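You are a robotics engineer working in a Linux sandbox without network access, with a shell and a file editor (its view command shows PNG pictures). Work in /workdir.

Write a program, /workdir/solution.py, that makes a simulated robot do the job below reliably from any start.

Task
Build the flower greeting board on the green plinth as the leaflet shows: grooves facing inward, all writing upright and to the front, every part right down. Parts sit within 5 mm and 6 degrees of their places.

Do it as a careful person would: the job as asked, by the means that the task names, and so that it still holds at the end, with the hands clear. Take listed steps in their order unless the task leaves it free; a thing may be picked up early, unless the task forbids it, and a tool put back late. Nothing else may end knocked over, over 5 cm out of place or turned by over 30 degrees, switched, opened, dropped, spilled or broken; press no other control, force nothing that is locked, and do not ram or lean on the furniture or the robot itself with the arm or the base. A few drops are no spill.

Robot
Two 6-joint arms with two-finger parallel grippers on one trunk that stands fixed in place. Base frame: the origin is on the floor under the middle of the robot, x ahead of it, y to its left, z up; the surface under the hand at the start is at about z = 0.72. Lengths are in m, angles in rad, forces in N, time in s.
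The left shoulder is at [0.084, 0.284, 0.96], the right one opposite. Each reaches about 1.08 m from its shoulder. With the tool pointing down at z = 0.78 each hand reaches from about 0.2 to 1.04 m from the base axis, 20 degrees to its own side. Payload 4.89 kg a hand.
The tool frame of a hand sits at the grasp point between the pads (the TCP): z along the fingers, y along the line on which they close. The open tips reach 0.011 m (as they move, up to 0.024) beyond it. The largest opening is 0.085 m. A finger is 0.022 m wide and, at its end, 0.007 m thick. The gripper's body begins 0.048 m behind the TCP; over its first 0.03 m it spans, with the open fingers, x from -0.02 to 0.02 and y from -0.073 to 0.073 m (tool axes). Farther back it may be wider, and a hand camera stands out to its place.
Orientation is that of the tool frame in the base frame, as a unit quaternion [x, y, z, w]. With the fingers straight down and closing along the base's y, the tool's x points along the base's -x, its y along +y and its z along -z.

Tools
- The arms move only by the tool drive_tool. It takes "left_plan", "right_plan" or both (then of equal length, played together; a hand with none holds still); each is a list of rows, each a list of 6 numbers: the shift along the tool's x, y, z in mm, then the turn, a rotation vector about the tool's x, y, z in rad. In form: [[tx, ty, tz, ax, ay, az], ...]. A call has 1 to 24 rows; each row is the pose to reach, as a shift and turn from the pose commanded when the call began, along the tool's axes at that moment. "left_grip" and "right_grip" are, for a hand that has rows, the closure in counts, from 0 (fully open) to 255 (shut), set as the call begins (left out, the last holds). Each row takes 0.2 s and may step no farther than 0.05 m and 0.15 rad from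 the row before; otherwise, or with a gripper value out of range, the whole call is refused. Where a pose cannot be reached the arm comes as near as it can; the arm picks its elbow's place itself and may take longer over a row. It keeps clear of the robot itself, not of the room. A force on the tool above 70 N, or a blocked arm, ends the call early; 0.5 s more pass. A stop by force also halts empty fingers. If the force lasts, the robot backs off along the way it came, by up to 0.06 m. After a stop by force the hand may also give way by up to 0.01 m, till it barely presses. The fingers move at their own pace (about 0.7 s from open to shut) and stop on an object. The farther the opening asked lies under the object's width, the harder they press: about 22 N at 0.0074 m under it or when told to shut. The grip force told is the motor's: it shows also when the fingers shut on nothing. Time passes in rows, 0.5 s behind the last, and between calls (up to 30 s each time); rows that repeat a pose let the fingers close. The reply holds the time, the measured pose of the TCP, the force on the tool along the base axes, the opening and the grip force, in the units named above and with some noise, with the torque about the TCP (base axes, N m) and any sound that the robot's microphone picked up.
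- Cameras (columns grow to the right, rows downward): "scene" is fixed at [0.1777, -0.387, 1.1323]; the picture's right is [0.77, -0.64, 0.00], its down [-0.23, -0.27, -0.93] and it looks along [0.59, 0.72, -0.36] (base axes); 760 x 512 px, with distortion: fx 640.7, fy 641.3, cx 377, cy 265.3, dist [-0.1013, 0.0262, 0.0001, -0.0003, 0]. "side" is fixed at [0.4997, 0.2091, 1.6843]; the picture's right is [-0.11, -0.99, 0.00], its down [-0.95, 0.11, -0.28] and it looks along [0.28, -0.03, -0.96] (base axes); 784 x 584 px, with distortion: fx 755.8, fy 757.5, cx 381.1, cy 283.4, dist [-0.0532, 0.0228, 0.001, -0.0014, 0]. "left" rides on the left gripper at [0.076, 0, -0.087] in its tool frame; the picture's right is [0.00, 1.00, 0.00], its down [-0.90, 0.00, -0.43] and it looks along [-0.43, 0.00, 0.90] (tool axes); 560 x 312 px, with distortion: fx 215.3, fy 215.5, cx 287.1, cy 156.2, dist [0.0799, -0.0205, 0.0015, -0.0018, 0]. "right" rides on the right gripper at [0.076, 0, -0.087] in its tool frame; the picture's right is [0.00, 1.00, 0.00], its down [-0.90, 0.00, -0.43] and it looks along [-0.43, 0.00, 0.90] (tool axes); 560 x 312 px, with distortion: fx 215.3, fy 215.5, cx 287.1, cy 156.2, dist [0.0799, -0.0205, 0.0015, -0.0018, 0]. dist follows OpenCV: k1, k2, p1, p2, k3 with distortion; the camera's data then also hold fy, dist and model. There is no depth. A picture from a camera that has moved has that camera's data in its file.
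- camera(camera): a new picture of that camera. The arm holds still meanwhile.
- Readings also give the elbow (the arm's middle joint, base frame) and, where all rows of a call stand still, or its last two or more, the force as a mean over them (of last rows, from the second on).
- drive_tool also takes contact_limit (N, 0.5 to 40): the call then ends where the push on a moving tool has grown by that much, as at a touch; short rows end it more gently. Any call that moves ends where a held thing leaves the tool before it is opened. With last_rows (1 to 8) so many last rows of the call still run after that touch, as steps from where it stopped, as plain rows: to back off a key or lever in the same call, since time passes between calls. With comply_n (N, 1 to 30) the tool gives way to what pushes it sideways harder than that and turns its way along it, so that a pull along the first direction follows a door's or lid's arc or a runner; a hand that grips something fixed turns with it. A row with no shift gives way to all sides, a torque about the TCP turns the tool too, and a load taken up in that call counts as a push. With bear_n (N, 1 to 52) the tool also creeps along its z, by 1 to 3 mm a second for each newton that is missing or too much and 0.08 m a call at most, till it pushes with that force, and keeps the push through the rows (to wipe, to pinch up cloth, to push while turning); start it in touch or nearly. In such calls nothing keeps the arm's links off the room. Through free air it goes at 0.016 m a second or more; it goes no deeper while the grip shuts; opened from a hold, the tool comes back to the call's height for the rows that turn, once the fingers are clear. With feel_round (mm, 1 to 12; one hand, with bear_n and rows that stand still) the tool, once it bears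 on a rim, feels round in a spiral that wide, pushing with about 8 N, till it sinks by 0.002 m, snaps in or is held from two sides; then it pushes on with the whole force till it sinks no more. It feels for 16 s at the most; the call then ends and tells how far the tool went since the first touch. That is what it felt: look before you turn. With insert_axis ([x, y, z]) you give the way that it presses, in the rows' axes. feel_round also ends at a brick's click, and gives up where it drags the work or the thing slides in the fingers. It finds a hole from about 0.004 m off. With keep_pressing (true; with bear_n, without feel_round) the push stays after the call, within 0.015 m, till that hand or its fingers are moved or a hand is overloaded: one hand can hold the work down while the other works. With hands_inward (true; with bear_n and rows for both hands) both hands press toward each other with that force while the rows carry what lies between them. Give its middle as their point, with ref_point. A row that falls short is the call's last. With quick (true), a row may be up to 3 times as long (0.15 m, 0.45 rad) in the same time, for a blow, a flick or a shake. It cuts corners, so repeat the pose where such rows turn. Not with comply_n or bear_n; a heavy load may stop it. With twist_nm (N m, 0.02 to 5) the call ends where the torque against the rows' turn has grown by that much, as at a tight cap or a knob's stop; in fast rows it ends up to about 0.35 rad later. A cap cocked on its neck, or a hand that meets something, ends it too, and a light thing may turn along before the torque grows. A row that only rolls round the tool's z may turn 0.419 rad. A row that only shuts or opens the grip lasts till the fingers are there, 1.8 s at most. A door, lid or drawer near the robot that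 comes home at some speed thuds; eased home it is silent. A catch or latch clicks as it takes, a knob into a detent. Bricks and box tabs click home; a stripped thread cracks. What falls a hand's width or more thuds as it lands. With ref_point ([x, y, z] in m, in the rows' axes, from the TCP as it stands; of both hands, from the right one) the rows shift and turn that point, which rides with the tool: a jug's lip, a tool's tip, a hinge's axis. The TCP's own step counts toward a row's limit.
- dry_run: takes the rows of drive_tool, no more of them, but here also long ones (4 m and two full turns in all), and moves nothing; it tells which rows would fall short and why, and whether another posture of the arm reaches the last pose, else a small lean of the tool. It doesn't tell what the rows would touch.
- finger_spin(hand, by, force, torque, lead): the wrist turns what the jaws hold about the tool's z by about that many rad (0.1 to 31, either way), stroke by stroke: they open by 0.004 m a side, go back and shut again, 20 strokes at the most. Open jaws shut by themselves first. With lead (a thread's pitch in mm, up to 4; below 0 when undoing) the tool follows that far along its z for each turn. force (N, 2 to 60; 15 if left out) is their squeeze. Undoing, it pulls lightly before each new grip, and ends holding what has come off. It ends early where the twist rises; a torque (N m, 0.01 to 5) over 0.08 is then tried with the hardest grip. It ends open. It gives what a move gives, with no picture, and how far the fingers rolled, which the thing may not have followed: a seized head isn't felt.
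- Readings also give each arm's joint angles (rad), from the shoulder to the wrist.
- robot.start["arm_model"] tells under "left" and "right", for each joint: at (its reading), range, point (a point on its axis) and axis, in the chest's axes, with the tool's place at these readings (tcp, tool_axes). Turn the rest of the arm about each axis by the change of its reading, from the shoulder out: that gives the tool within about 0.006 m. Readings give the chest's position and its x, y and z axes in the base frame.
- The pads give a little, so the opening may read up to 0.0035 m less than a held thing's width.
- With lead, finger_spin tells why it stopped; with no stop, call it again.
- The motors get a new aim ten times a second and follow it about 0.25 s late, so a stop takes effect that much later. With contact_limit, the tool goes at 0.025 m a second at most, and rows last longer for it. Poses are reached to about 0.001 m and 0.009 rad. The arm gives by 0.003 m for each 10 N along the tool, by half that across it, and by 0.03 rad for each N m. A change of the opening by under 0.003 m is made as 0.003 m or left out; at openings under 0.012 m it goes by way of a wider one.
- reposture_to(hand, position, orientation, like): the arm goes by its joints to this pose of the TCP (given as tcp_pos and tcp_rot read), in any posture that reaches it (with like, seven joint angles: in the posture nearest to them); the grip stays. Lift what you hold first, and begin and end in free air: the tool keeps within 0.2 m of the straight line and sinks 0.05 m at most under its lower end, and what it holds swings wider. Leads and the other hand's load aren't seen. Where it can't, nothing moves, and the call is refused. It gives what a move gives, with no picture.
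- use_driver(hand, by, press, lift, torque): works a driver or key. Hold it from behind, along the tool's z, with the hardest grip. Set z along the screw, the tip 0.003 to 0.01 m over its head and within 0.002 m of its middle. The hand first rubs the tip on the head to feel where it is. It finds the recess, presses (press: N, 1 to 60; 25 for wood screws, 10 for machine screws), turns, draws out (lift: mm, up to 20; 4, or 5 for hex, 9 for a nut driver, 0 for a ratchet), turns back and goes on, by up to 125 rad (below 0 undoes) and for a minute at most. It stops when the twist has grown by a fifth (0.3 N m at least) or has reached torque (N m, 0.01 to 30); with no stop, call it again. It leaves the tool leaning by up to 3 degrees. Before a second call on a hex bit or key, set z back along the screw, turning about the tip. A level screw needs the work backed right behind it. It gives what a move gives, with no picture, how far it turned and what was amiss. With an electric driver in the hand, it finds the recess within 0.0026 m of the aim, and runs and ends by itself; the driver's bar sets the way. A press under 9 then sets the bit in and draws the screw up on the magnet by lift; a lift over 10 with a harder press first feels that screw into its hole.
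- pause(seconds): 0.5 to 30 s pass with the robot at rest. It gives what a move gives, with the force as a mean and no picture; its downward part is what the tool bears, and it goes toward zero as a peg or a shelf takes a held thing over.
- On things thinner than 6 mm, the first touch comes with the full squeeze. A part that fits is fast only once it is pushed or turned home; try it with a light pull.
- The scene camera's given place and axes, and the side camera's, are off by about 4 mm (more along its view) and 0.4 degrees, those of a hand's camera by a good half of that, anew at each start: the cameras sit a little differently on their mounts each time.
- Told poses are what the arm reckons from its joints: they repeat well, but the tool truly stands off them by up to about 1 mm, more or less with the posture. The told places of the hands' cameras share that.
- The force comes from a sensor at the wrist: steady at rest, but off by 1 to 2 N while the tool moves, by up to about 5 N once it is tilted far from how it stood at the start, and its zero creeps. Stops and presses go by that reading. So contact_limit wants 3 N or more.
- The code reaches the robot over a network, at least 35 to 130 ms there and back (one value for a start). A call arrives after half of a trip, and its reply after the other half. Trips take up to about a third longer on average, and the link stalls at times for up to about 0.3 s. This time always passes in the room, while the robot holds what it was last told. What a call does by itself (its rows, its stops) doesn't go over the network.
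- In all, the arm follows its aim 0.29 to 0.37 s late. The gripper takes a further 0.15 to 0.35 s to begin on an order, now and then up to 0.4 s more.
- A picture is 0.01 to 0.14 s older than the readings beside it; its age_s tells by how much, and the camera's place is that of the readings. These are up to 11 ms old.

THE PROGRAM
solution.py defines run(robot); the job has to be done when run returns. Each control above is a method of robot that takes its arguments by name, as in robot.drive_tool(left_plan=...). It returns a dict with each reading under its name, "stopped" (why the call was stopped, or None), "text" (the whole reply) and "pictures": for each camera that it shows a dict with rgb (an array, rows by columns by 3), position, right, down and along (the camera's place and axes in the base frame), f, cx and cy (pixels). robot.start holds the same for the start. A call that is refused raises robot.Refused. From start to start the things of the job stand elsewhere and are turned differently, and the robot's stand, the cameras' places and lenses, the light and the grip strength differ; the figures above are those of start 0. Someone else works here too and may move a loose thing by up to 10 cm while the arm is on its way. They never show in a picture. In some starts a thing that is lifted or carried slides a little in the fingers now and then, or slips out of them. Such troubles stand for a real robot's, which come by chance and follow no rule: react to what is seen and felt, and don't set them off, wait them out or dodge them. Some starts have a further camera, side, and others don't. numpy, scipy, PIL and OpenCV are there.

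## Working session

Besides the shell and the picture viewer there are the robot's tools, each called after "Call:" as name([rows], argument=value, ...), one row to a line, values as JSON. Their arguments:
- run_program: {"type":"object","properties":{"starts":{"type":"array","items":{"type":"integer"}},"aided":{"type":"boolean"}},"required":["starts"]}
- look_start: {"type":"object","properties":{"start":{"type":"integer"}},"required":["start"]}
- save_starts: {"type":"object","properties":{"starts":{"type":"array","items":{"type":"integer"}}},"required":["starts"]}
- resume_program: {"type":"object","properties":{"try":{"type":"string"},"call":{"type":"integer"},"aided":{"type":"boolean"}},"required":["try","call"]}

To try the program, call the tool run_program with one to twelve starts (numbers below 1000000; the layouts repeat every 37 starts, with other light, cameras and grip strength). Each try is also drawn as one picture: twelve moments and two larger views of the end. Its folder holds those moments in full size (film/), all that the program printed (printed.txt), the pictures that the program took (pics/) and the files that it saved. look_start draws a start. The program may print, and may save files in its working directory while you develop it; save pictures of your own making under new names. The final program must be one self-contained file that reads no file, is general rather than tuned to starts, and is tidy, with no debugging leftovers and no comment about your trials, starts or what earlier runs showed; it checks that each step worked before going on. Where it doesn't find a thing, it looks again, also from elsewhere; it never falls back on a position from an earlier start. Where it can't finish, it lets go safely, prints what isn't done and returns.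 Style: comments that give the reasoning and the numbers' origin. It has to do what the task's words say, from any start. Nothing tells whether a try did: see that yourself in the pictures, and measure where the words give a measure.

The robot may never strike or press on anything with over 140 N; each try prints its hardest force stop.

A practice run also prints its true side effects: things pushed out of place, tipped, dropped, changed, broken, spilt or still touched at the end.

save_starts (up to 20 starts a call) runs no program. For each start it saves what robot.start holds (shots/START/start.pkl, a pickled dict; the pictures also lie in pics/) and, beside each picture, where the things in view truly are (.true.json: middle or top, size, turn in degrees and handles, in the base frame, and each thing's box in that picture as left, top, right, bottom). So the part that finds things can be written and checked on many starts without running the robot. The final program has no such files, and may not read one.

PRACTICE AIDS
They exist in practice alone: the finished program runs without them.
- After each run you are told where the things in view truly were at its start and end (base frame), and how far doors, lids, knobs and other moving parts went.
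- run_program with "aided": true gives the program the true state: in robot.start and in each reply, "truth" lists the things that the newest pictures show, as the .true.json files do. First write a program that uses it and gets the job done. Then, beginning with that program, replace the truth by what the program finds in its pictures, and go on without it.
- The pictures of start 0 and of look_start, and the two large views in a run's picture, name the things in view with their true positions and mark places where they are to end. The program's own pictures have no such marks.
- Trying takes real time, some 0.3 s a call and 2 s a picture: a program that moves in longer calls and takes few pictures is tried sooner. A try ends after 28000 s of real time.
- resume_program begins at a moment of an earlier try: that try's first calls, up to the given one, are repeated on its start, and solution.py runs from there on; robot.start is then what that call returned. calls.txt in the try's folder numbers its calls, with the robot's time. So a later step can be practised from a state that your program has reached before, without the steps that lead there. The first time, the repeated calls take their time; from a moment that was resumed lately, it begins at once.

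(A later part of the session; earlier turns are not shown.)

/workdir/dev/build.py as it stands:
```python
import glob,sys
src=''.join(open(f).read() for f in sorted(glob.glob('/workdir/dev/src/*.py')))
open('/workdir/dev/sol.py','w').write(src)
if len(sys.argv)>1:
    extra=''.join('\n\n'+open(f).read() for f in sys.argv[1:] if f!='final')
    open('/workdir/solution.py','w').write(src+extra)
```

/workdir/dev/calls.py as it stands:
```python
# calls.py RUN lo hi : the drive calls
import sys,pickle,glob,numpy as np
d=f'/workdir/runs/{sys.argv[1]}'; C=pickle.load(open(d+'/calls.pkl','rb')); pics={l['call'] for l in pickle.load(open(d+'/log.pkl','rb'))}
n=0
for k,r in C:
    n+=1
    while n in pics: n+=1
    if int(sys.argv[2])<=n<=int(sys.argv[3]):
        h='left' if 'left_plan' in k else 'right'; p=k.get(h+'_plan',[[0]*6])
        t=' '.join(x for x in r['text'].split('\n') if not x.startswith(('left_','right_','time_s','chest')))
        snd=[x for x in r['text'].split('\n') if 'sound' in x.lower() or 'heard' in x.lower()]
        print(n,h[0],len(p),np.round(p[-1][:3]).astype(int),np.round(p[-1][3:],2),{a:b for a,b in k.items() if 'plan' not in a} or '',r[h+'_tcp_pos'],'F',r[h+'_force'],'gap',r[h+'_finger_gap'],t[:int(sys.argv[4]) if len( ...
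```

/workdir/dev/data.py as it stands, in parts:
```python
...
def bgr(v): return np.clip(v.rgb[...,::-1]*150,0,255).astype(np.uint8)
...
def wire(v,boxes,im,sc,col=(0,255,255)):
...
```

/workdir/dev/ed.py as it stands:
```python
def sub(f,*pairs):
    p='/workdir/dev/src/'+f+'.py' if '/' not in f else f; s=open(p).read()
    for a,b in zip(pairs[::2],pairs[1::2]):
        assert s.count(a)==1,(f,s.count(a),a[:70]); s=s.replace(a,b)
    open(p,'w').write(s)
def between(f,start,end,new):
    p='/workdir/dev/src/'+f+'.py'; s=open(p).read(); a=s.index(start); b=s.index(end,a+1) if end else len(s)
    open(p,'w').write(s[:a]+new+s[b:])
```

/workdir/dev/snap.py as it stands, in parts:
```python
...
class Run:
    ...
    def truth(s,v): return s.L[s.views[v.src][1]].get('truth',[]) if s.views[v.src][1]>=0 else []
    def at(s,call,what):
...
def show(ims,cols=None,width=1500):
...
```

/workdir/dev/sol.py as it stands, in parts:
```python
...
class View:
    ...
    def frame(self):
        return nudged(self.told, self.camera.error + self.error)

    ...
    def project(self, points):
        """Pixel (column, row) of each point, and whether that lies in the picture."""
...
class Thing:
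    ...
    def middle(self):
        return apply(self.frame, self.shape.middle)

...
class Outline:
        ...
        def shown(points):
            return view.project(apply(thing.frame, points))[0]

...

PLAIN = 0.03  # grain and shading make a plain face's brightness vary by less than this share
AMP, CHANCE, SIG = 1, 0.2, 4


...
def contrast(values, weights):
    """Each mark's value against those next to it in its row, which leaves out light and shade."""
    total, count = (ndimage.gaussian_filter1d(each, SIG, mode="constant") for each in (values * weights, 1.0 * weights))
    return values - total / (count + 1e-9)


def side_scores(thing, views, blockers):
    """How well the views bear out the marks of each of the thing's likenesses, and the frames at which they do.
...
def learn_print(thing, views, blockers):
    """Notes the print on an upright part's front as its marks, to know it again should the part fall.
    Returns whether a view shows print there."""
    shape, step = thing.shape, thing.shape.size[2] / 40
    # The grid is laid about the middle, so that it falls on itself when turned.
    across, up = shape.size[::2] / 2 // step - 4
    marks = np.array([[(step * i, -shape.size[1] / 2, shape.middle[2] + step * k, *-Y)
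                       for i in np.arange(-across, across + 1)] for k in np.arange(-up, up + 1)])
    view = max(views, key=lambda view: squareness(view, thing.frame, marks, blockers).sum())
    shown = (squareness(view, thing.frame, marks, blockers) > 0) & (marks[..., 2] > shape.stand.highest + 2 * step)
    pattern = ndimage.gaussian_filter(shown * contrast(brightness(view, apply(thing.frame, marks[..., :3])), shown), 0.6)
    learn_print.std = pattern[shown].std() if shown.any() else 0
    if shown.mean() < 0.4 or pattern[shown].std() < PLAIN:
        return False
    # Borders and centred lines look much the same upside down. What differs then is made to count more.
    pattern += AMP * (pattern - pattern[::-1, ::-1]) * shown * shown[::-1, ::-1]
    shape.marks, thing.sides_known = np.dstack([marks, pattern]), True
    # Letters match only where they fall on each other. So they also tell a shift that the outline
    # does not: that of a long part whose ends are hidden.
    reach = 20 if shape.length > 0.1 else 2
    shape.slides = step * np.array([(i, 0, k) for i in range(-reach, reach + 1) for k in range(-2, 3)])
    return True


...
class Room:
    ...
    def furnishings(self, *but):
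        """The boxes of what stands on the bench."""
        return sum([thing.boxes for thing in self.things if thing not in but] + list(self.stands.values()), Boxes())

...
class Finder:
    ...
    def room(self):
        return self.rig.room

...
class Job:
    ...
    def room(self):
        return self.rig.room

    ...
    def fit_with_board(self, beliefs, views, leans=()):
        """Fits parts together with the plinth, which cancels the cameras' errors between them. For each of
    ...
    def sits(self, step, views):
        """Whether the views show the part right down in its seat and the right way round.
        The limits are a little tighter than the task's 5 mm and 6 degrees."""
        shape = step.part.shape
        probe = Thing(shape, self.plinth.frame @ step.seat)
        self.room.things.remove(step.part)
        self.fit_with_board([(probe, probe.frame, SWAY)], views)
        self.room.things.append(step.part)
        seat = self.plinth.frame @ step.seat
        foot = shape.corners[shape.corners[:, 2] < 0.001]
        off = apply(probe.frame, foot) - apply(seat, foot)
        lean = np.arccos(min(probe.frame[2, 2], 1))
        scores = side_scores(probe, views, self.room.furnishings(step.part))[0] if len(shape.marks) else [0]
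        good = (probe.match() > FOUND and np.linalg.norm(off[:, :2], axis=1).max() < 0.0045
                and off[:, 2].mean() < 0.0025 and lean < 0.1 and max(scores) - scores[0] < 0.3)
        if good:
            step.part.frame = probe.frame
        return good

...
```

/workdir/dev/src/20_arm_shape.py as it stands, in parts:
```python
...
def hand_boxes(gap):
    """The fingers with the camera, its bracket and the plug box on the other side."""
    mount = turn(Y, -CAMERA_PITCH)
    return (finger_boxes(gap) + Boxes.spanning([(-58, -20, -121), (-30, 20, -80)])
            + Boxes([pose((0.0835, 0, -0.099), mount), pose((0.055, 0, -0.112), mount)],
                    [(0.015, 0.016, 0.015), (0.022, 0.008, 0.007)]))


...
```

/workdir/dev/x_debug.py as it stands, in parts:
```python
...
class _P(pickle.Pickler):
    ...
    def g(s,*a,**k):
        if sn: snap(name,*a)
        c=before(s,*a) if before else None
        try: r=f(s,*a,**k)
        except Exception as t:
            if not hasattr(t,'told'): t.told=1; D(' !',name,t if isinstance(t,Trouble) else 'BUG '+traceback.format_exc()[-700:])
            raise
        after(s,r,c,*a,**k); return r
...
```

```bash
cd /workdir/dev; cat > /tmp/e1.py <<'EOF'
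from ed import *
sub('50_fit','''PLAIN = 0.03  # grain and shading make a plain face's brightness vary by less than this share
AMP, CHANCE, SIG = 1, 0.2, 4
''','''PLAIN = 0.025  # grain and shading make a plain face's brightness vary by less than this share
CHANCE = 0.22  # a plain face correlates with marks by up to 0.1, the marked one by 0.4 to 0.9
''','each, SIG, mode','each, 4, mode','pattern += AMP *','pattern += 0.5 *',"    learn_print.std = pattern[shown].std() if shown.any() else 0\n","")
sub('90_job','max(scores) - scores[0] < 0.3','max(scores) - scores[0] < 0.12')
EOF
PYTHONPATH=.:$PYTHONPATH python /tmp/e1.py; python build.py
cat > t_hollow.py <<'EOF'
import sys,time,os
from snap import *
for name in sys.argv[1:]:
    R=Run(name); seen=set(); out=[]
    for c,w,_ in R.snaps:
        if w not in('sits','tell_sides'): continue
        job,args=R.at(c,w); part=args[0] if w=='tell_sides' else args[0].part; sh=part.shape; views=args[1]
        if sh.name not in('post','plinth') or (c,w) in seen: continue
        seen.add((c,w))
        for v in views: v.rgb
        bl=job.room.furnishings(part)
        if w=='sits':
            part.frame=job.plinth.frame@args[0].seat; job.fit_with_board([(part,part.frame,S.SWAY)],views)
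        T=[t for v in views for t in R.truth(v) if sh.name in t['name'] and np.linalg.norm(part.middle-t['centre'])<.01]
        if not T: continue
        t=T[-1]; fr=part.frame@sh.likeness
        tr=np.argmin([abs((np.degrees(np.arctan2(f[1,0],f[0,0]))-t['yaw']+180)%360-180) for f in fr])
        sc=S.side_scores(part,views,bl)[0]
        out.append('%d%s%s %.2f/%.2f'%(c,w[0],sh.name[:2],sc[tr],np.delete(sc,tr).max()))
    print(name,' | '.join(out))
EOF
python t_hollow.py 017_start20 017_start9 017_start3 017_start6 016_start35 016_start23 016_start8 016_start29
```

```text
017_start20 33tpl 1.57/-1.39 | 62tpo 0.68/-0.00 | 88spo 1.38/-0.00 | 94tpo 0.76/-0.08 | 120spo 0.71/-0.00
017_start9 94tpl 1.68/-1.35 | 123tpo -0.00/-0.09 | 150spo 1.11/0.02 | 158tpo 0.63/-0.00 | 184spo -0.00/-0.02
017_start3 33tpl 1.62/-1.44 | 61tpo 0.68/0.04 | 88spo 0.71/-0.00 | 94tpo 0.69/-0.00 | 120spo 0.05/-0.00
017_start6 33tpl 1.69/-0.91 | 59tpo 0.69/-0.00 | 84spo 0.72/-0.00 | 90tpo 1.12/-0.00 | 115spo -0.00/-0.06
016_start35 69tpl 1.42/-1.33 | 98tpo 0.64/-0.00 | 123spo 0.70/-0.00 | 131tpo 0.96/-0.12 | 155spo 0.75/-0.00
016_start23 68tpl 1.64/-0.52 | 97tpo 0.40/-0.00 | 122spo 0.72/-0.00 | 131tpo 0.55/-0.05 | 155spo 0.77/-0.00
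016_start8 33tpl 1.60/-1.26 | 61tpo 0.68/-0.00 | 83tpo 0.68/-0.00 | 105tpo 0.63/-0.00 | 131spo 1.35/-0.00 | 137tpo 0.69/-0.00 | 162spo 0.04/-0.00
016_start29 34tpl 1.06/-0.43 | 72tpl 1.60/-1.10 | 78tpo 0.63/-0.00 | 109spo 0.03/-0.00 | 118tpo 0.64/-0.00 | 143spo 0.72/0.00
```

```bash
cd /workdir/dev; awk '/STEP left posy/{f=1} f' ../runs/017_start3/debug.txt | cut -c1-165 | sed 's/| pl.*//' | head -120
```

```text
 295  614s STEP left posy
 302  631s  recognise posy True 0.79 ri41/47 ri40/48 ri37/38 e0/0 err[-0.3 0.7 -0.2] yaw 67.9 tilt 0.1/0
 302  631s  found posy True 3 err[-0.3 0.7 -0.2] yaw 67.9 tilt 0.1/0
 311  654s  closed right gap 34.0 tcp [-1 3 50] z [0.15 -0.35 -0.92] look 36/38 sc42/48 ri42/45 le0/2 si11/13 e0/0 err[-0.2 0.5 -0.6] yaw 68.0 tilt 0.1/0
 314  668s   INJECTED drop left posy [719 76 859]
 314  668s  ! drive the posy slipped out of the right hand
 316  674s STEP left posy
 329  700s  recognise posy True 0.80 le47/53 le55/63 ri47/54 e36/57 err[0.1 1.0 0.2] yaw 167.0 tilt 86.1/86
 329  700s  found posy True 3 err[0.1 1.0 0.2] yaw 167.0 tilt 86.1/86
 338  720s  closed right gap 35.6 tcp [0 14 50] z [-0.00 -0.87 -0.50] look 3 ri48/54 sc48/54 ri45/51 le15/24 e59/95 err[0.0 1.2 -0.1] yaw 167.0 tilt 86.1/86
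 347  732s  gauge 0.68 ri43/50 si3/3 le10/12 e0/0 slid [1 1 1 15 -6 10] err[-1.1 1.0 1.3] yaw 105.9 tilt 0.9/0 
 349  739s   felt 6 short [-0.0 0.1 7.6] F [-5.4, -0.4, 0.4]
 354  741s  gauge 0.65 ri40/49 si3/3 le13/15 e0/0 slid [-0 1 0 17 -5 -0] err[-1.2 0.3 1.7] yaw 105.6 tilt 1.4/1 
 356  747s   felt 6 short [-0.1 -0.0 8.3] F [-5.3, -0.2, 0.1]
 361  749s  gauge 0.66 ri41/49 si3/3 le14/17 e0/0 slid [0 0 -0 18 -18 -1] err[-1.2 1.3 1.2] yaw 105.1 tilt 1.7/2 
 363  755s   felt 6 short [0.4 -0.3 9.8] F [-4.7, 0.2, 0.8]
 368  757s  gauge 0.64 ri39/48 si3/3 le13/17 e0/0 slid [0 1 1 15 1 9] err[-2.0 0.7 2.0] yaw 105.9 tilt 0.8/3 
 370  763s   felt 6 short [-0.1 0.4 8.3] F [-5.2, -0.2, -0.2]
 375  765s  gauge 0.66 ri38/47 sc0/0 si3/3 le16/18 e0/0 slid [-1 0 -0 7 23 -2] err[-0.9 1.0 1.7] yaw 106.3 tilt 1.5/3 
 377  771s   felt 6 short [-0.1 0.4 9.1] F [-5.0, 0.7, 0.4]
 382  773s  gauge 0.64 ri39/46 si4/4 le12/16 e0/0 slid [0 0 -1 10 -5 1] err[-1.2 0.9 1.1] yaw 105.8 tilt 1.0/3 
 387  776s  gauge 0.68 ri41/46 sc1/1 si1/1 le13/16 e0/0 slid [-0 -0 -0 -5 15 3] err[-0.5 0.4 0.9] yaw 106.6 tilt 0.9/4 
 389  782s   felt 6 short [-0.5 0.1 9.3] F [-4.0, 0.0, 1.5]
 390  784s  ! set_in the left posy does not go in
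 398  805s  recognise board True 0.83 le292/350 le302/375 le318/359 e107/130 at[789 152 831] tilt 0.2
 398  805s  found board True 3 at[789 152 831] tilt 0.2
 398  805s STEP left posy
 405  811s  gauge 0.70 ri42/47 sc0/0 si16/17 le7/8 e0/0 slid [1 1 0 14 -20 -5] err[-1.3 0.4 1.0] yaw 105.6 tilt 1.4/3 
 407  817s   felt 6 short [-0.5 0.0 8.8] F [-5.7, -0.1, 0.2]
 412  819s  gauge 0.69 ri39/46 sc1/1 si17/18 le7/9 e0/0 slid [-0 -0 1 -1 3 -6] err[-1.0 0.2 2.0] yaw 105.9 tilt 0.3/4 
 414  825s   felt 6 short [-0.7 0.1 9.5] F [-5.8, -0.4, 0.5]
 419  827s  gauge 0.70 ri40/45 sc0/0 si15/16 le8/8 e0/0 slid [-0 0 -0 4 18 5] err[-1.7 0.8 1.2] yaw 105.6 tilt 1.2/4 
 421  833s   felt 6 short [0.2 -0.1 10.2] F [-5.0, -0.6, 1.3]
 426  835s  gauge 0.70 ri41/47 sc1/1 si15/17 le8/8 e0/0 slid [-0 -1 -1 -12 -6 -11] err[-1.0 -0.0 1.7] yaw 105.3 tilt 0.5/4 
 431  837s  gauge 0.72 ri40/46 sc0/0 si16/16 le9/9 e0/0 slid [0 1 -0 1 -3 2] err[-1.5 -0.3 1.3] yaw 105.4 tilt 0.2/4 
 433  844s   felt 6 short [-0.8 -0.2 4.8] F [-5.1, -0.6, -0.4]
 438  846s  gauge 0.71 ri40/46 sc1/1 si16/17 le9/9 e0/0 slid [0 -0 -0 2 -10 -4] err[-1.8 -0.1 0.7] yaw 104.7 tilt 0.5/4 
 440  852s   felt 6 short [-0.1 0.3 8.2] F [-5.4, 0.1, 0.7]
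 445  854s  gauge 0.68 ri38/47 sc1/1 si16/18 le8/8 e0/0 slid [-0 -0 0 -8 11 -4] err[-1.1 0.0 1.2] yaw 105.0 tilt 0.6/4 
 450  857s  gauge 0.70 ri41/46 sc0/0 si14/16 le9/9 e0/0 slid [0 -0 -0 -8 4 3] err[-0.6 0.6 0.9] yaw 105.2 tilt 0.6/3 
 452  862s   felt 6 short [-0.4 0.2 8.6] F [-5.0, -0.8, 0.7]
 453  864s  ! set_in the left posy does not go in
 462  888s  recognise board True 0.82 le310/356 le300/374 le286/348 e101/127 at[789 153 831] tilt 0.1
 462  888s  found board True 3 at[789 153 831] tilt 0.1
 462  888s STEP left posy
 469  895s  gauge 0.67 ri40/46 si3/3 le14/17 e0/0 slid [0 1 0 15 2 7] err[-1.2 0.9 1.4] yaw 105.6 tilt 0.6/3 
 471  901s   felt 6 short [-0.7 -0.3 8.4] F [-5.0, -0.3, 0.3]
 476  903s  gauge 0.64 ri38/45 si3/3 le14/18 e0/0 slid [0 1 0 23 -9 6] err[-1.4 0.6 1.6] yaw 105.4 tilt 1.7/3 
 478  909s   felt 6 short [0.5 0.1 9.7] F [-4.5, -0.1, 0.9]
 483  911s  gauge 0.68 ri39/45 sc2/3 si3/3 le15/17 e0/0 slid [-0 -2 0 -20 -5 -8] err[-0.1 0.9 2.1] yaw 104.6 tilt 1.0/5 
 485  917s   felt 6 short [-0.1 0.3 9.8] F [-5.2, -0.5, 1.1]
 490  919s  gauge 0.68 ri41/46 si3/3 le15/19 e0/0 slid [0 1 -1 19 -5 5] err[-1.1 0.1 1.2] yaw 105.4 tilt 1.6/3 
 492  925s   felt 6 short [-0.7 -0.3 6.8] F [-5.0, -0.7, 0.0]
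 497  927s  gauge 0.69 ri40/46 sc6/6 si3/3 le15/18 e0/0 slid [-0 -3 0 -35 6 3] err[0.0 1.1 1.2] yaw 105.0 tilt 1.9/4 
 499  933s   felt 6 short [-0.2 1.2 4.8] F [-6.4, 1.0, -1.0]
 504  936s  gauge 0.69 ri41/47 sc0/0 si4/4 le16/19 e0/0 slid [-0 1 -0 7 1 3] err[-0.4 0.8 1.2] yaw 105.3 tilt 0.7/3 
 509  938s  gauge 0.70 ri40/46 sc0/0 si1/1 le17/19 e0/0 slid [-0 -0 -0 -2 7 9] err[-0.4 0.4 1.0] yaw 105.7 tilt 0.3/3 
 511  944s   felt 6 short [-0.8 -0.5 7.8] F [-5.2, -0.5, 0.7]
 512  947s  ! set_in the left posy does not go in
 520  968s  recognise board True 0.80 le297/363 le300/375 le288/356 e102/153 at[789 152 831] tilt 0.1
 520  968s  found board True 3 at[789 152 831] tilt 0.1
 522  977s  ! drive the right arm did not get through: stopped in row 18 (right hand): the arm was blocked (forearm on something outside); the commanded pose is now 
 525  988s   felt 4 short [1.6 -1.8 11.9] F [-1.2, -1.4, 5.4]
 527  993s  set down
 527  993s STEP left posy
 534 1006s  recognise posy True 0.56 ri34/45 le24/44 e1/2 err[2.1 -1.5 -7.7] yaw -56.2 tilt 106.8/131
 534 1006s  found posy True 3 err[2.1 -1.5 -7.7] yaw -56.2 tilt 106.8/131
 543 1030s  closed left gap 34.8 tcp [0 17 55] z [0.00 -0.79 -0.61] look 45 sc31/49 ri17/28 le41/52 si28/37 e9/20 err[1.5 -0.7 -5.4] yaw -57.4 tilt 107.2/131
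 549 1038s  gauge 0.70 le38/45 sc20/25 si7/7 e0/0 slid [3 5 -0 58 -36 17] err[1.1 2.1 -0.2] yaw 63.5 tilt 3.8/24 
 553 1041s  gauge 0.65 le38/47 sc19/23 si5/8 e0/0 slid [-0 5 -0 59 4 6] err[-1.2 -0.4 0.0] yaw 64.7 tilt 3.4/21 
 557 1044s  gauge 0.62 le38/49 sc19/22 si6/14 e0/0 slid [-0 1 0 26 5 -2] err[-1.9 -1.4 0.6] yaw 65.1 tilt 1.3/17 
 559 1050s   felt 6 short [0.2 -0.1 7.3] F [-1.6, -1.2, 2.2]
 563 1052s  gauge 0.66 le37/48 sc17/18 si10/15 e0/0 slid [0 2 0 124 -6 -1] err[-0.3 0.4 0.3] yaw 65.3 tilt 7.0/16 
 567 1054s  gauge 0.66 le35/47 sc13/13 si11/14 e0/0 slid [-0 1 -0 13 -0 0] err[-0.0 0.6 0.4] yaw 65.5 tilt 1.0/9 
 569 1060s   felt 6 short [0.7 0.5 5.1] F [-1.9, -1.7, 1.5]
 573 1062s  gauge 0.66 le37/49 sc11/11 si13/15 e0/0 slid [0 -0 0 12 -6 -3] err[-0.1 0.5 0.4] yaw 65.4 tilt 0.8/7 
 575 1068s   felt 6 short [-0.9 0.5 5.1] F [-3.1, -0.5, 2.4]
 579 1070s  gauge 0.68 le37/48 sc11/11 si13/15 e0/0 slid [-0 0 0 11 5 1] err[0.1 0.7 -0.3] yaw 65.4 tilt 0.6/6 
 583 1073s  gauge 0.67 le39/49 sc11/11 si11/14 e0/0 slid [0 -0 0 5 -3 10] err[-0.4 0.8 -0.2] yaw 65.9 tilt 0.4/5 
 585 1078s   felt 6 short [0.2 0.5 6.9] F [-1.6, -1.3, 3.1]
 589 1080s  gauge 0.68 le38/48 sc10/10 si13/16 e0/0 slid [-0 0 -0 4 -2 -7] err[-0.3 0.3 0.6] yaw 66.1 tilt 0.7/5 
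 591 1086s   felt 6 short [0.7 0.6 7.3] F [-2.3, -0.6, 2.2]
 595 1088s  gauge 0.66 le36/47 sc10/10 si12/15 e0/0 slid [0 0 -0 10 -3 1] err[-0.7 -0.2 0.6] yaw 66.1 tilt 0.4/5 
 601 1103s  gauge 0.63 le28/45 ri26/31 ri27/38 e24/44 slid [-0 3 -0 48 15 18] err[0.1 0.8 0.3] yaw -176.7 tilt 89.7/90 
 604 1116s  closed right gap 34.8 tcp [-1 -0 33] z [0.13 -0.00 0.99] look le28/45 ri26/31 ri27/38 e24/44 err[0.2 1.6 1.2] yaw -176.7 tilt 89.7/90
 606 1120s  handed left -> right
 614 1140s  gauge 0.70 ri37/45 le10/10 le11/11 e0/0 slid [0 1 -1 38 -15 10] err[1.7 -0.8 -1.8] yaw -13.9 tilt 94.5/95 
 618 1154s  closed left gap 35.6 tcp [0 -8 56] z [0.00 0.50 -0.87] look ri37/45 le10/10 le11/11 e0/0 err[2.0 -0.7 -1.8] yaw -14.0 tilt 94.4/95
 620 1158s  handed right -> left
 629 1176s  gauge 0.71 le41/47 ri25/27 e0/0 slid [-2 -3 2 -33 16 4] err[0.1 0.2 1.1] yaw 68.3 tilt 2.0/1 
 631 1182s   felt 6 short [0.0 0.2 4.9] F [-1.5, -1.2, -0.4]
 636 1184s  gauge 0.70 le40/46 si2/2 ri25/30 e0/0 slid [0 -1 -0 -3 -6 0] err[-0.5 1.4 1.1] yaw 68.4 tilt 0.3/1 
 645 1198s  sits left posy True 0.68 le33/39 si6/7 ri29/35 e0/0 [-0.0 -0.2 2.1 -1.6 -9.6 1.0] None
 645 1198s DONE left posy err[-0.5 1.2 1.5] yaw 90.6 tilt 0.6/0 cpu 204
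 645 1198s STEP right posy
 652 1216s  recognise posy True 0.82 ri42/48 ri36/38 le38/38 e0/0 err[-0.2 1.3 0.0] yaw 113.4 tilt 0.2/0
 652 1216s  found posy True 3 err[-0.2 1.3 0.0] yaw 113.4 tilt 0.2/0
 660 1237s  closed right gap 35.2 tcp [3 1 50] z [-0.35 -0.15 -0.92] look 6/38 le36/38 sc42/47 ri38/45 le6/10 e0/0 err[0.1 1.0 -0.2] yaw 113.5 tilt 0.1/0
 669 1250s  gauge 0.62 ri26/35 sc15/16 le15/19 e0/0 slid [0 0 0 6 2 -1] err[0.0 0.9 -0.2] yaw 113.9 tilt 0.4/0 
 678 1263s  sits right posy True 0.69 ri30/35 sc25/32 le30/35 e0/0 [0.0 -0.7 1.5 -6.2 -0.9 -0.5] None
 678 1263s DONE right posy err[-0.2 0.5 0.9] yaw -133.6 tilt 0.3/0 cpu 213
 678 1263s STEP name card
 685 1281s  recognise name card True 0.62 ri29/30 ri19/30 ri18/30 e18/28 err[2.9 0.3 -0.9] yaw 179.8 tilt 0.5/11
 688 1291s  found name card True 4 err[2.3 0.4 -0.6] yaw -0.2 tilt 1.9/11
 697 1308s  closed left gap 64.0 tcp [0 -4 41] z [0.00 0.38 -0.92] look 32/32 sc24/25 ri1/1 le33/33 si1/1 e52/66 err[1.2 -0.4 -0.5] yaw -0.4 tilt 5.0/11
 699 1316s   INJECTED drop name card [639 -49 821]
 699 1316s  ! drive the name card slipped out of the left hand
 700 1319s STEP name card
 713 1344s  recognise name card True 0.87 le46/47 le45/45 ri41/43 e21/23 err[0.2 0.2 0.4] yaw 180.0 tilt 137.4/44
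 713 1344s   sides name card [-0.69 0.00 0.31 0.00]
 713 1344s  found name card True 3 err[0.2 0.2 0.4] yaw -0.0 tilt 42.6/44
 723 1366s  ! close_on the fingers missed the name card
 723 1366s STEP name card
 731 1385s  recognise name card True 0.84 ri26/29 ri37/39 ri45/45 e29/32 err[0.0 0.9 -0.0] yaw -0.4 tilt 48.5/48
 731 1385s   sides name card [0.54 0.00 -0.52 0.00]
 731 1385s  found name card True 3 err[0.0 0.9 -0.0] yaw -0.4 tilt 48.5/48
 742 1411s  ! close_on the fingers missed the name card
 742 1411s STEP name card
 748 1421s  recognise name card True 0.83 le47/47 le39/48 le39/39 e25/26 err[0.4 0.1 -0.1] yaw 179.7 tilt 131.8/48
 748 1421s   sides name card [-0.41 0.00 0.46 0.00]
```

```bash
cd /workdir/runs; for d in 013* 016* 017*; do echo -n "$d: "; awk '/STEP/{s=$4" "$5} /felt 6/{n[s]=n[s]" "$8} END{for(k in n) printf "%s:%s; ",k,n[k]; print ""}' $d/debug.txt | tr -d ']' | cut -c1-230; done; cd ../dev; sed -n '/def drive/,/def look_at/p' src/70_arm.py
```

```text
013_start14: 
013_start2: 
013_start23: left post: 5.7 6.3 5.1 4.5 4.9 4.4 4.4 4.2 4.6 4.1 8.8 4.0; right posy: 8.6; 
013_start29: 
013_start35: 
013_start8: 
016_start23: name card: 3.3; 
016_start29: 
016_start35: name card: 9.6; 
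016_start8: 
017_start20: 
017_start3: left posy: 7.6 8.3 9.8 8.3 9.1 9.3 8.8 9.5 10.2 4.8 8.2 8.6 8.4 9.7 9.8 6.8 4.8 7.8 7.3 5.1 5.1 6.9 7.3 4.9; 
017_start6: 
017_start9: 
    def drive(self, arm, poses, shift=0.04, touch=None):
        """Moves through the poses in straight lines. With `touch` (N) it goes slowly and may end at a
        touch, which is then told by returning True."""
        steps, origin = [], arm.tool
        for first, second in zip([origin, *poses], poses):
            steps += [*line(first, second, shift, 0.13)[1:], second]  # the repeat keeps a corner sharp
        steps.append(steps[-1])  # pictures are up to 0.14 s old, so the hand must have come to rest
        for chunk in np.array_split(steps, 1 + len(steps) // 24):
            rows = [difference(origin, step) * (1000, 1000, 1000, 1, 1, 1) for step in chunk]
            stopped = self.call(arm, rows, **({"contact_limit": touch} if touch else {}))
            origin = chunk[-1]
            short = apart(arm.tool, origin)[0] > 0.01
            if touch and ("as much as was asked" in stopped or short and not stopped):
                return True
            if stopped or short:
                raise Trouble(f"the {arm.name} arm did not get through: {stopped or 'it fell short'}")
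        return False

    def way(self, arm, start, goal, shape, obstacles, part=None, hold=None):
        def toll(tools):
            return carrying_toll(self.room, part.shape, tools @ hold)
        return arm.route(start, goal, shape, obstacles, toll if part else None)

    def go(self, arm, goal, afterwards=(), other_stays=False, avoid=Boxes()):
        """Takes a free way to the goal, the other arm clearing that and the poses to come afterwards.
        Returns whether there was such a way."""
        other, obstacles = self.other(arm), self.room.obstacles(arm.held) + avoid
        for heed_other in (True,) if other_stays else (False, True):
            around = other.sweep([other.tool]) if heed_other else other.column.grown(0.06)
            way = self.way(arm, arm.tool, goal, arm.shape, obstacles + around, arm.held, arm.hold)
            if way and (other_stays or self.make_way(other, arm.sweep(lines([*way, *afterwards], 0.05, 0.25)))):
                self.drive(arm, way[1:])
                return True
        return False

    def make_way(self, arm, needed):
        """Gets the arm out of the needed room, to the nearest of its resting poses that is."""
        if arm.free(arm.tool[None], arm.shape, needed)[0]:
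            return True
        rests = np.array([pose(arm.linkage.base + turn(Z, heading) @ (radius, 0, height), pointing_down(heading))
                          for heading in np.arange(-1.8, 1.9, 0.2) for radius in (0.3, 0.42, 0.54)
                          for height in (0.08, 0.18)])
        rests = rests[arm.free(rests, arm.shape, self.room.obstacles(arm.held) + needed, 0.028)]
        nearest = sorted(rests, key=lambda rest: np.dot(apart(arm.tool, rest), (1, 0.1)))
        return any(self.go(arm, rest, other_stays=True) for rest in nearest[:4])

    def look_at(self, points, distance, arms, earlier=(), facing=(), ignoring=(), avoid=Boxes(), above=0.0):
```

```bash
cd /workdir/dev; awk '$1>=748' ../runs/017_start3/debug.txt | cut -c1-165 | sed 's/| pl.*//' | grep -v "sits [lrbc]"; python calls.py 017_start3 718 723 330;  python calls.py 017_start3 520 522 400
```

```text
 748 1421s  recognise name card True 0.83 le47/47 le39/48 le39/39 e25/26 err[0.4 0.1 -0.1] yaw 179.7 tilt 131.8/48
 748 1421s   sides name card [-0.41 0.00 0.46 0.00]
 748 1421s  found name card True 3 err[0.4 0.1 -0.1] yaw -0.3 tilt 48.2/48
 758 1444s  ! close_on the fingers missed the name card
 758 1444s STEP name card
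 764 1454s  recognise name card True 0.88 le52/52 le28/28 le53/53 e46/48 err[-0.2 1.1 0.5] yaw -0.0 tilt 90.0/90
 764 1454s   sides name card [0.48 0.00 -0.82 0.00]
 764 1454s  found name card True 3 err[-0.2 1.1 0.5] yaw -0.0 tilt 90.0/90
 771 1468s   felt 4 short [0.3 -0.5 7.7] F [0.0, -1.9, 1.5]
 773 1473s  closed left gap 64.0 tcp [0 -17 29] z [0.00 1.00 0.00] look 8 le53/53 sc41/42 ri34/34 le51/53 e84/86 err[-0.1 1.1 0.2] yaw 0.3 tilt 89.4/90
 782 1498s  gauge 0.60 le28/37 ri16/34 ri20/20 e5/12 slid [-0 -2 -1 -5 -2 -5] err[0.2 0.5 0.9] yaw -0.1 tilt 23.4/24 
 788 1521s  closed right gap 2.8 tcp [1 0 38] z [-0.13 0.00 -0.99] look le28/37 ri16/34 ri20/20 e5/12 err[0.4 0.1 0.8] yaw -0.1 tilt 23.5/24
 790 1526s  handed left -> right
 797 1541s  gauge 0.71 ri13/17 le36/40 le32/41 e10/24 slid [0 0 -0 -0 6 -0] err[0.2 0.1 0.5] yaw -0.3 tilt 23.5/23 
 800 1551s  closed left gap 64.0 tcp [0 -4 31] z [0.00 1.00 -0.07] look ri13/17 le36/40 le32/41 e10/24 err[0.2 0.1 0.5] yaw -0.3 tilt 23.6/23
 802 1556s  handed right -> left
 811 1579s  gauge 0.80 le32/35 ri23/23 ri27/27 e0/0 slid [0 -0 2 18 -4 2] err[0.7 1.4 0.7] yaw -0.4 tilt 92.3/93 
 818 1594s  gauge 0.63 le35/35 ri13/26 ri20/31 e0/0 slid [0 -0 -1 -22 2 4] err[-0.3 0.7 0.9] yaw -0.2 tilt 137.7/137 
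 821 1606s  closed right gap 3.2 tcp [-6 0 3] z [0.66 0.00 0.75] look le35/35 ri13/26 ri20/31 e0/0 err[-0.4 0.7 1.0] yaw -0.0 tilt 137.5/137
 823 1611s  handed left -> right
 823 1611s  ! attempt no hold suits the name card
 825 1618s STEP name card
 832 1633s  gauge 0.64 ri7/7 le12/18 le26/30 e0/0 slid [-1 0 1 1 6 -0] err[-0.1 1.1 -0.2] yaw -0.4 tilt 83.7/83 
 836 1651s  closed left gap 64.0 tcp [0 -7 40] z [0.00 0.61 -0.79] look ri7/7 le12/18 le26/30 e0/0 err[-0.5 1.1 0.2] yaw -0.0 tilt 83.6/83
 838 1655s  handed right -> left
 847 1671s  gauge 0.66 le36/38 ri13/15 e5/8 slid [-1 0 -0 13 -4 1] err[0.3 0.3 1.1] yaw 0.5 tilt 0.9/0 
 856 1684s  sits name card True 0.74 le33/33 si6/6 ri21/23 e20/22 [-0.1 0.5 0.6 -14.8 -1.2 -6.5] [0.44 0.00 -0.39 0.00]
 856 1684s DONE name card err[0.1 0.7 0.7] yaw 0.1 tilt 0.8/2 cpu 259
 862 1690s  sits name card True 0.78 le29/29 le27/27 si16/16 e21/23 [-0.5 0.5 0.7 -11.1 1.5 -1.8] [0.34 0.00 -0.45 0.00]
 862 1690s review []
 864 1696s END cpu 260 rss 803
720 r 14 [ 0 -1 51] [-0. -0.  0.] {'contact_limit': 6} [0.6457, -0.0492, 0.7614] F [-1.5, 0.2, 0.5] gap 0.078 right joints allow a turn about the tool's z of: [5.76, -0.175] hardest press of base, trunk or arm so far: 75 N stops so far: 1 
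721 r 6 [0 0 0] [0. 0. 0.] {'right_grip': 93} [0.6456, -0.0492, 0.7617] F [-1.4, 0.5, 1.0] gap 0.054 right joints allow a turn about the tool's z of: [5.76, -0.175] hardest press of base, trunk or arm so far: 75 N stops so far: 1 
722 r 6 [0 0 0] [0. 0. 0.] {'right_grip': 21} [0.6456, -0.0491, 0.7617] F [-1.3, 0.1, 0.3] gap 0.078 right joints allow a turn about the tool's z of: [5.76, -0.175] hardest press of base, trunk or arm so far: 75 N stops so far: 1 
723 r 8 [  0   0 -50] [-0.  0. -0.]  [0.6279, -0.0496, 0.8083] F [-1.5, 0.4, 0.1] gap 0.078 right joints allow a turn about the tool's z of: [5.76, -0.175] hardest press of base, trunk or arm so far: 75 N stops so far: 1 
521 r 9 [55 62 29] [-0.4   0.01 -0.19]  [0.7283, 0.2963, 0.7886] F [-4.2, -1.1, 1.3] gap 0.0356 right joints allow a turn about the tool's z of: [2.967, -2.967] 
522 r 18 [28  0 13] [ 0. -0.  0.] {'contact_limit': 4} [0.73, 0.2979, 0.7846] F [-4.2, -1.2, 0.8] gap 0.0356 right joints allow a turn about the tool's z of: [2.967, -2.967] the right forearm leant on something, up to 75 N hardest press of base, trunk or arm so far: 75 N stops so far: 1 stopped in row 18 (right hand): the arm was blocked (forearm on something outside); the commanded pose is now the measured one 
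```

```bash
cd /workdir/dev; cat src/80_grasp.py; sed -n '/^def tip_reach/,/^class Linkage/p' src/20_arm_shape.py; cat > /tmp/t.py <<'EOF'
from snap import *
R=Run('017_start3'); ims=[]
for c in (720,739,755):
    job,(arm,part,g,w)=R.at(c,'close_on'); print(g[:3,3]*1000,g[:3,2],g[:3,1],w,part.middle,(part.frame@g)[:3,2])
    L=[l for l in R.L if l['call']<=c+2][-6:]
job,(arm,part,g,w)=R.at(720,'close_on')
job2,(th,views)=R.at(713,'recognise')
for v in views[:3]:
    v.rgb; im=cv2.resize(bgr(v),None,fx=2,fy=2); wire(v,S.hand_boxes(w).at(part.frame@g),im,2); wire(v,part.boxes,im,2,(0,0,255)); p=v.project(part.middle[None])[0][0].astype(int)*2; ims.append(im[max(0,p[1]-200):p[1]+150,max(0,p[0]-200):p[0]+200])
show(ims)
EOF
PYTHONPATH=.:$PYTHONPATH python /tmp/t.py
```

```text
# ---------------------------------------------------------------------------------------- grasping

BACK_OFF = 0.05  # the hand comes to a part, and leaves it, along a straight line this long
# How far the finger tips reach past a grip's point, with a cost: shallow grips are for lying parts.
DEPTHS = ((0.014, 0), (0.007, 0.5), (0.001, 1.5))


def opening_for(width):
    """7 mm of play on each side: enough for the measuring error and the sway of a part in its block."""
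    return min(width + 0.014, FULL_GAP)


def drawn_back(tools, by=BACK_OFF):
    return tools @ pose(-by * Z)


@functools.cache
def grasps_of(shape):
    """The ways to hold a shape: tool poses in its frame, the widths between the pads, and costs."""
    tools, widths, costs = [], [], []
    angles = np.linspace(0, 2 * np.pi, 96 if shape is CARD else 48, endpoint=False)  # the card's place is tightest
    for (point, axis, width, cost), (depth, shallow), flip, angle in itertools.product(
            shape.grips, DEPTHS, (1, -1), angles):
        along = turn(axis, angle) @ np.roll(axis, 1)
        place = np.array(point) / 1000 + (depth - tip_reach(width / 1000)) * along
        tools.append(pose(place, np.c_[np.cross(flip * axis, along), flip * axis, along]))
        widths.append(width / 1000)
        costs.append(cost + shallow)
    tools, widths, costs = np.array(tools), np.array(widths), np.array(costs)
    fits = np.zeros(len(tools), bool)
    for width in set(widths):  # the part must stay clear of the palm and the camera
        fits[widths == width] = hand_boxes(width + 0.008).gaps(tools[widths == width], shape.boxes) > 0.003
    return tools[fits], widths[fits], costs[fits]


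def awkwardness(arm, tools, widths, lift, obstacles):
    """What it costs to take or set down a part at each tool pose; infinite where the hand, open and shut,
    drawn back and lifted, is not free and in reach. A leaning hand and a tight place cost more."""
    costs, widths = np.full(tools.shape[:-2], np.inf), np.broadcast_to(widths, tools.shape[:-2])
    for width in np.unique(widths):
        left = (widths == width) & (tools[..., 2, 2] < 0.05)
        tight, opening = np.zeros(left.shape), opening_for(width)
        for gap, back, up in ((width, 0, 0), (opening, 0, 0), (opening, BACK_OFF, 0), (width, 0, lift),
                              (opening, BACK_OFF / 2, 0), (width, 0, lift / 3), (width, 0, 2 * lift / 3)):
            if left.any():
                poses = pose(up * Z) @ drawn_back(tools[left], back)
                good, gaps = arm.clearance(poses, hand_boxes(gap), obstacles, links_need=0.01)
                tight[left] += 0.25 * ramp(gaps, 0.015, 0)
                left[left] = good & (gaps > 0)
        costs[left] = tight[left] + np.arccos(-tools[left][:, 2, 2].clip(-1, 1)) ** 2
    return costs


def lift_for(part, room):
    """How far a part has to rise till it is clear of what it stands in."""
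    lifts = np.arange(0.025, 0.2, 0.005)
    gaps = part.shape.boxes.gaps(np.array([shifted(part.frame, up * Z) for up in lifts]), room.furnishings(part))
    return lifts[np.argmax(gaps > MARGIN)] if np.any(gaps > MARGIN) else 0.05


def grasps_beside(giving, shape, wishes, random):
    """The most wished grasps that keep clear of the giver's hand (boxes in the part's frame), as
    (tool poses in that frame, widths, costs)."""
    tools, widths, _ = grasps_of(shape)
    tools, widths = (shape.symmetry[:, None] @ tools).reshape(-1, 4, 4), np.tile(widths, len(shape.symmetry))
    costs = np.tile(wishes, len(shape.symmetry))
    order, kept = np.argsort(costs + 0.3 * random.random(len(costs)))[:1200], np.zeros(0, int)
    for batch in np.array_split(order, 8):
        for width, back, opened in itertools.product(set(widths[batch]), (0, BACK_OFF / 2, BACK_OFF), (0, 1)):
            among = batch[(widths[batch] == width) & np.isfinite(costs[batch])]
            gaps = hand_boxes(opening_for(width) if opened else width).gaps(drawn_back(tools[among], back), giving)
            costs[among] += np.where(gaps > 0.002, 0.5 * ramp(gaps, 0.015, 0), np.inf)
        kept = np.r_[kept, batch[np.isfinite(costs[batch])]]
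        if len(kept) >= 40:
            break
    return tools[kept], widths[kept], costs[kept]


def meetings(rig, giver, hold, gap, part, wishes):
    """Where a part that the giver holds like this can be passed on, the best first, as (its frame, the
    taker's grasp, the width). `wishes` tells what each grasp would cost the taker."""
    taker, random, count = rig.other(giver), rig.random, 20000
    giving = (hand_boxes(gap) + hand_boxes(opening_for(gap))).at(inverse(hold))
    tools, widths, costs = grasps_beside(giving, part.shape, wishes, random)
    if not len(tools):
        return
    # Half of the tries have the part about upright, where the taker's camera can see its faces best.
    chosen, frames = np.arange(count) % len(tools), np.tile(np.eye(4), (count, 1, 1))
    leans = np.c_[random.normal(0, 1, (count, 2)) * random.choice((0.35, 1.6), (count, 1)), np.zeros(count)]
    frames[:, :3, :3] = (Rotation.from_rotvec(np.outer(random.uniform(-np.pi, np.pi, count), Z))
                         * Rotation.from_rotvec(leans)).as_matrix()
    frames[:, :3, 3] = random.uniform((0.3, -0.5, BENCH_Z + 0.06), (0.85, 0.5, BENCH_Z + 0.33), (count, 3))
    costs = costs[chosen] + 1 - frames[:, 2, 2] + carrying_toll(rig.room, part.shape, frames)
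    if giver.held and part.sides_known:  # staying where it is saves a move
        frames[:len(tools)], costs[:len(tools)] = part.frame, costs[:len(tools)] - 5
    gives, takes = frames @ inverse(hold), frames @ tools[chosen]
    good = np.all([arm.linkage.solve(drawn_back(poses, back))[0] for arm, poses in ((giver, gives), (taker, takes))
                   for back in (0, BACK_OFF)], axis=0)
    obstacles = rig.room.obstacles(part)
    good[good] = giver.free(gives[good], hand_boxes(gap) + part.shape.boxes.at(hold), obstacles, 0.02)
    for i in sorted(np.flatnonzero(good), key=costs.__getitem__)[:150]:
        width, around = widths[chosen[i]], obstacles + giver.links(gives[i]).grown(0.02) + giver.column
        if (taker.free(np.array([takes[i], drawn_back(takes[i])]), hand_boxes(opening_for(width)), around).all()
                and giver.free(drawn_back(gives[i:i + 1]), hand_boxes(FULL_GAP), obstacles)[0]):
            yield frames[i], tools[chosen[i]], width
def tip_reach(gap):
    """How far the finger tips stand beyond the TCP: they swing on 57 mm links, 24 mm when shut."""
    return 0.024 - 0.057 + np.sqrt(0.057 ** 2 - (gap / 2 - 0.006) ** 2)


def finger_boxes(gap):
    """Pads, finger backs, knuckle links and palm at this opening, measured with the other hand's camera."""
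    half, tip, share = 500 * gap, 1000 * tip_reach(gap), gap / FULL_GAP
    knuckle = np.array([0, 56 + 10 * share, -62 - 24 * share])
    finger = np.array([0, half + 21 + 6 * share, tip - 46])
    boxes = Boxes.spanning([(-19, -42, -100), (19, 42, -75)], [(-19, -22, -75), (19, 22, -46)])
    for side in (1, -1):
        flip = np.array([1, side, 1])
        boxes += Boxes.spanning(flip * [(-11, half, tip - 38), (11, half + 7.5, tip)],
                                flip * [(-8, half, tip - 38), (8, half + 13, tip - 6)],
                                flip * [(-18, half + 1, tip - 52), (18, half + 22, tip - 36)])
        inner = (np.array([0, 13, -80]), np.array([0, half + 9, tip - 45]), 20)
        for start, end, width in ((knuckle, finger, 16), inner):
            way = flip * (end - start)
            frame = pose(flip * (start + end) / 2000, turn(X, np.arctan2(-way[1], way[2])))
            boxes += Boxes([frame], [np.array([width, 8, np.linalg.norm(way) / 2 + 7]) / 1000])
    return boxes


def hand_boxes(gap):
    """The fingers with the camera, its bracket and the plug box on the other side."""
    mount = turn(Y, -CAMERA_PITCH)
    return (finger_boxes(gap) + Boxes.spanning([(-58, -20, -121), (-30, 20, -80)])
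            + Boxes([pose((0.0835, 0, -0.099), mount), pose((0.055, 0, -0.112), mount)],
                    [(0.015, 0.016, 0.015), (0.022, 0.008, 0.007)]))


class Linkage:
[  0.  -21.   36.4] [ 0.    0.9  -0.44] [1. 0. 0.] 0.064 [ 0.65 -0.05  0.74] [ 0.36  0.01 -0.93]
[  0.   -21.84  34.38] [ 0.    0.95 -0.32] [-1.  0.  0.] 0.064 [ 0.65 -0.04  0.73] [ 0.39  0.01 -0.92]
[  0.   -22.15  33.33] [ 0.    0.97 -0.26] [-1.  0.  0.] 0.064 [ 0.65 -0.04  0.73] [ 0.45  0.   -0.89]
```

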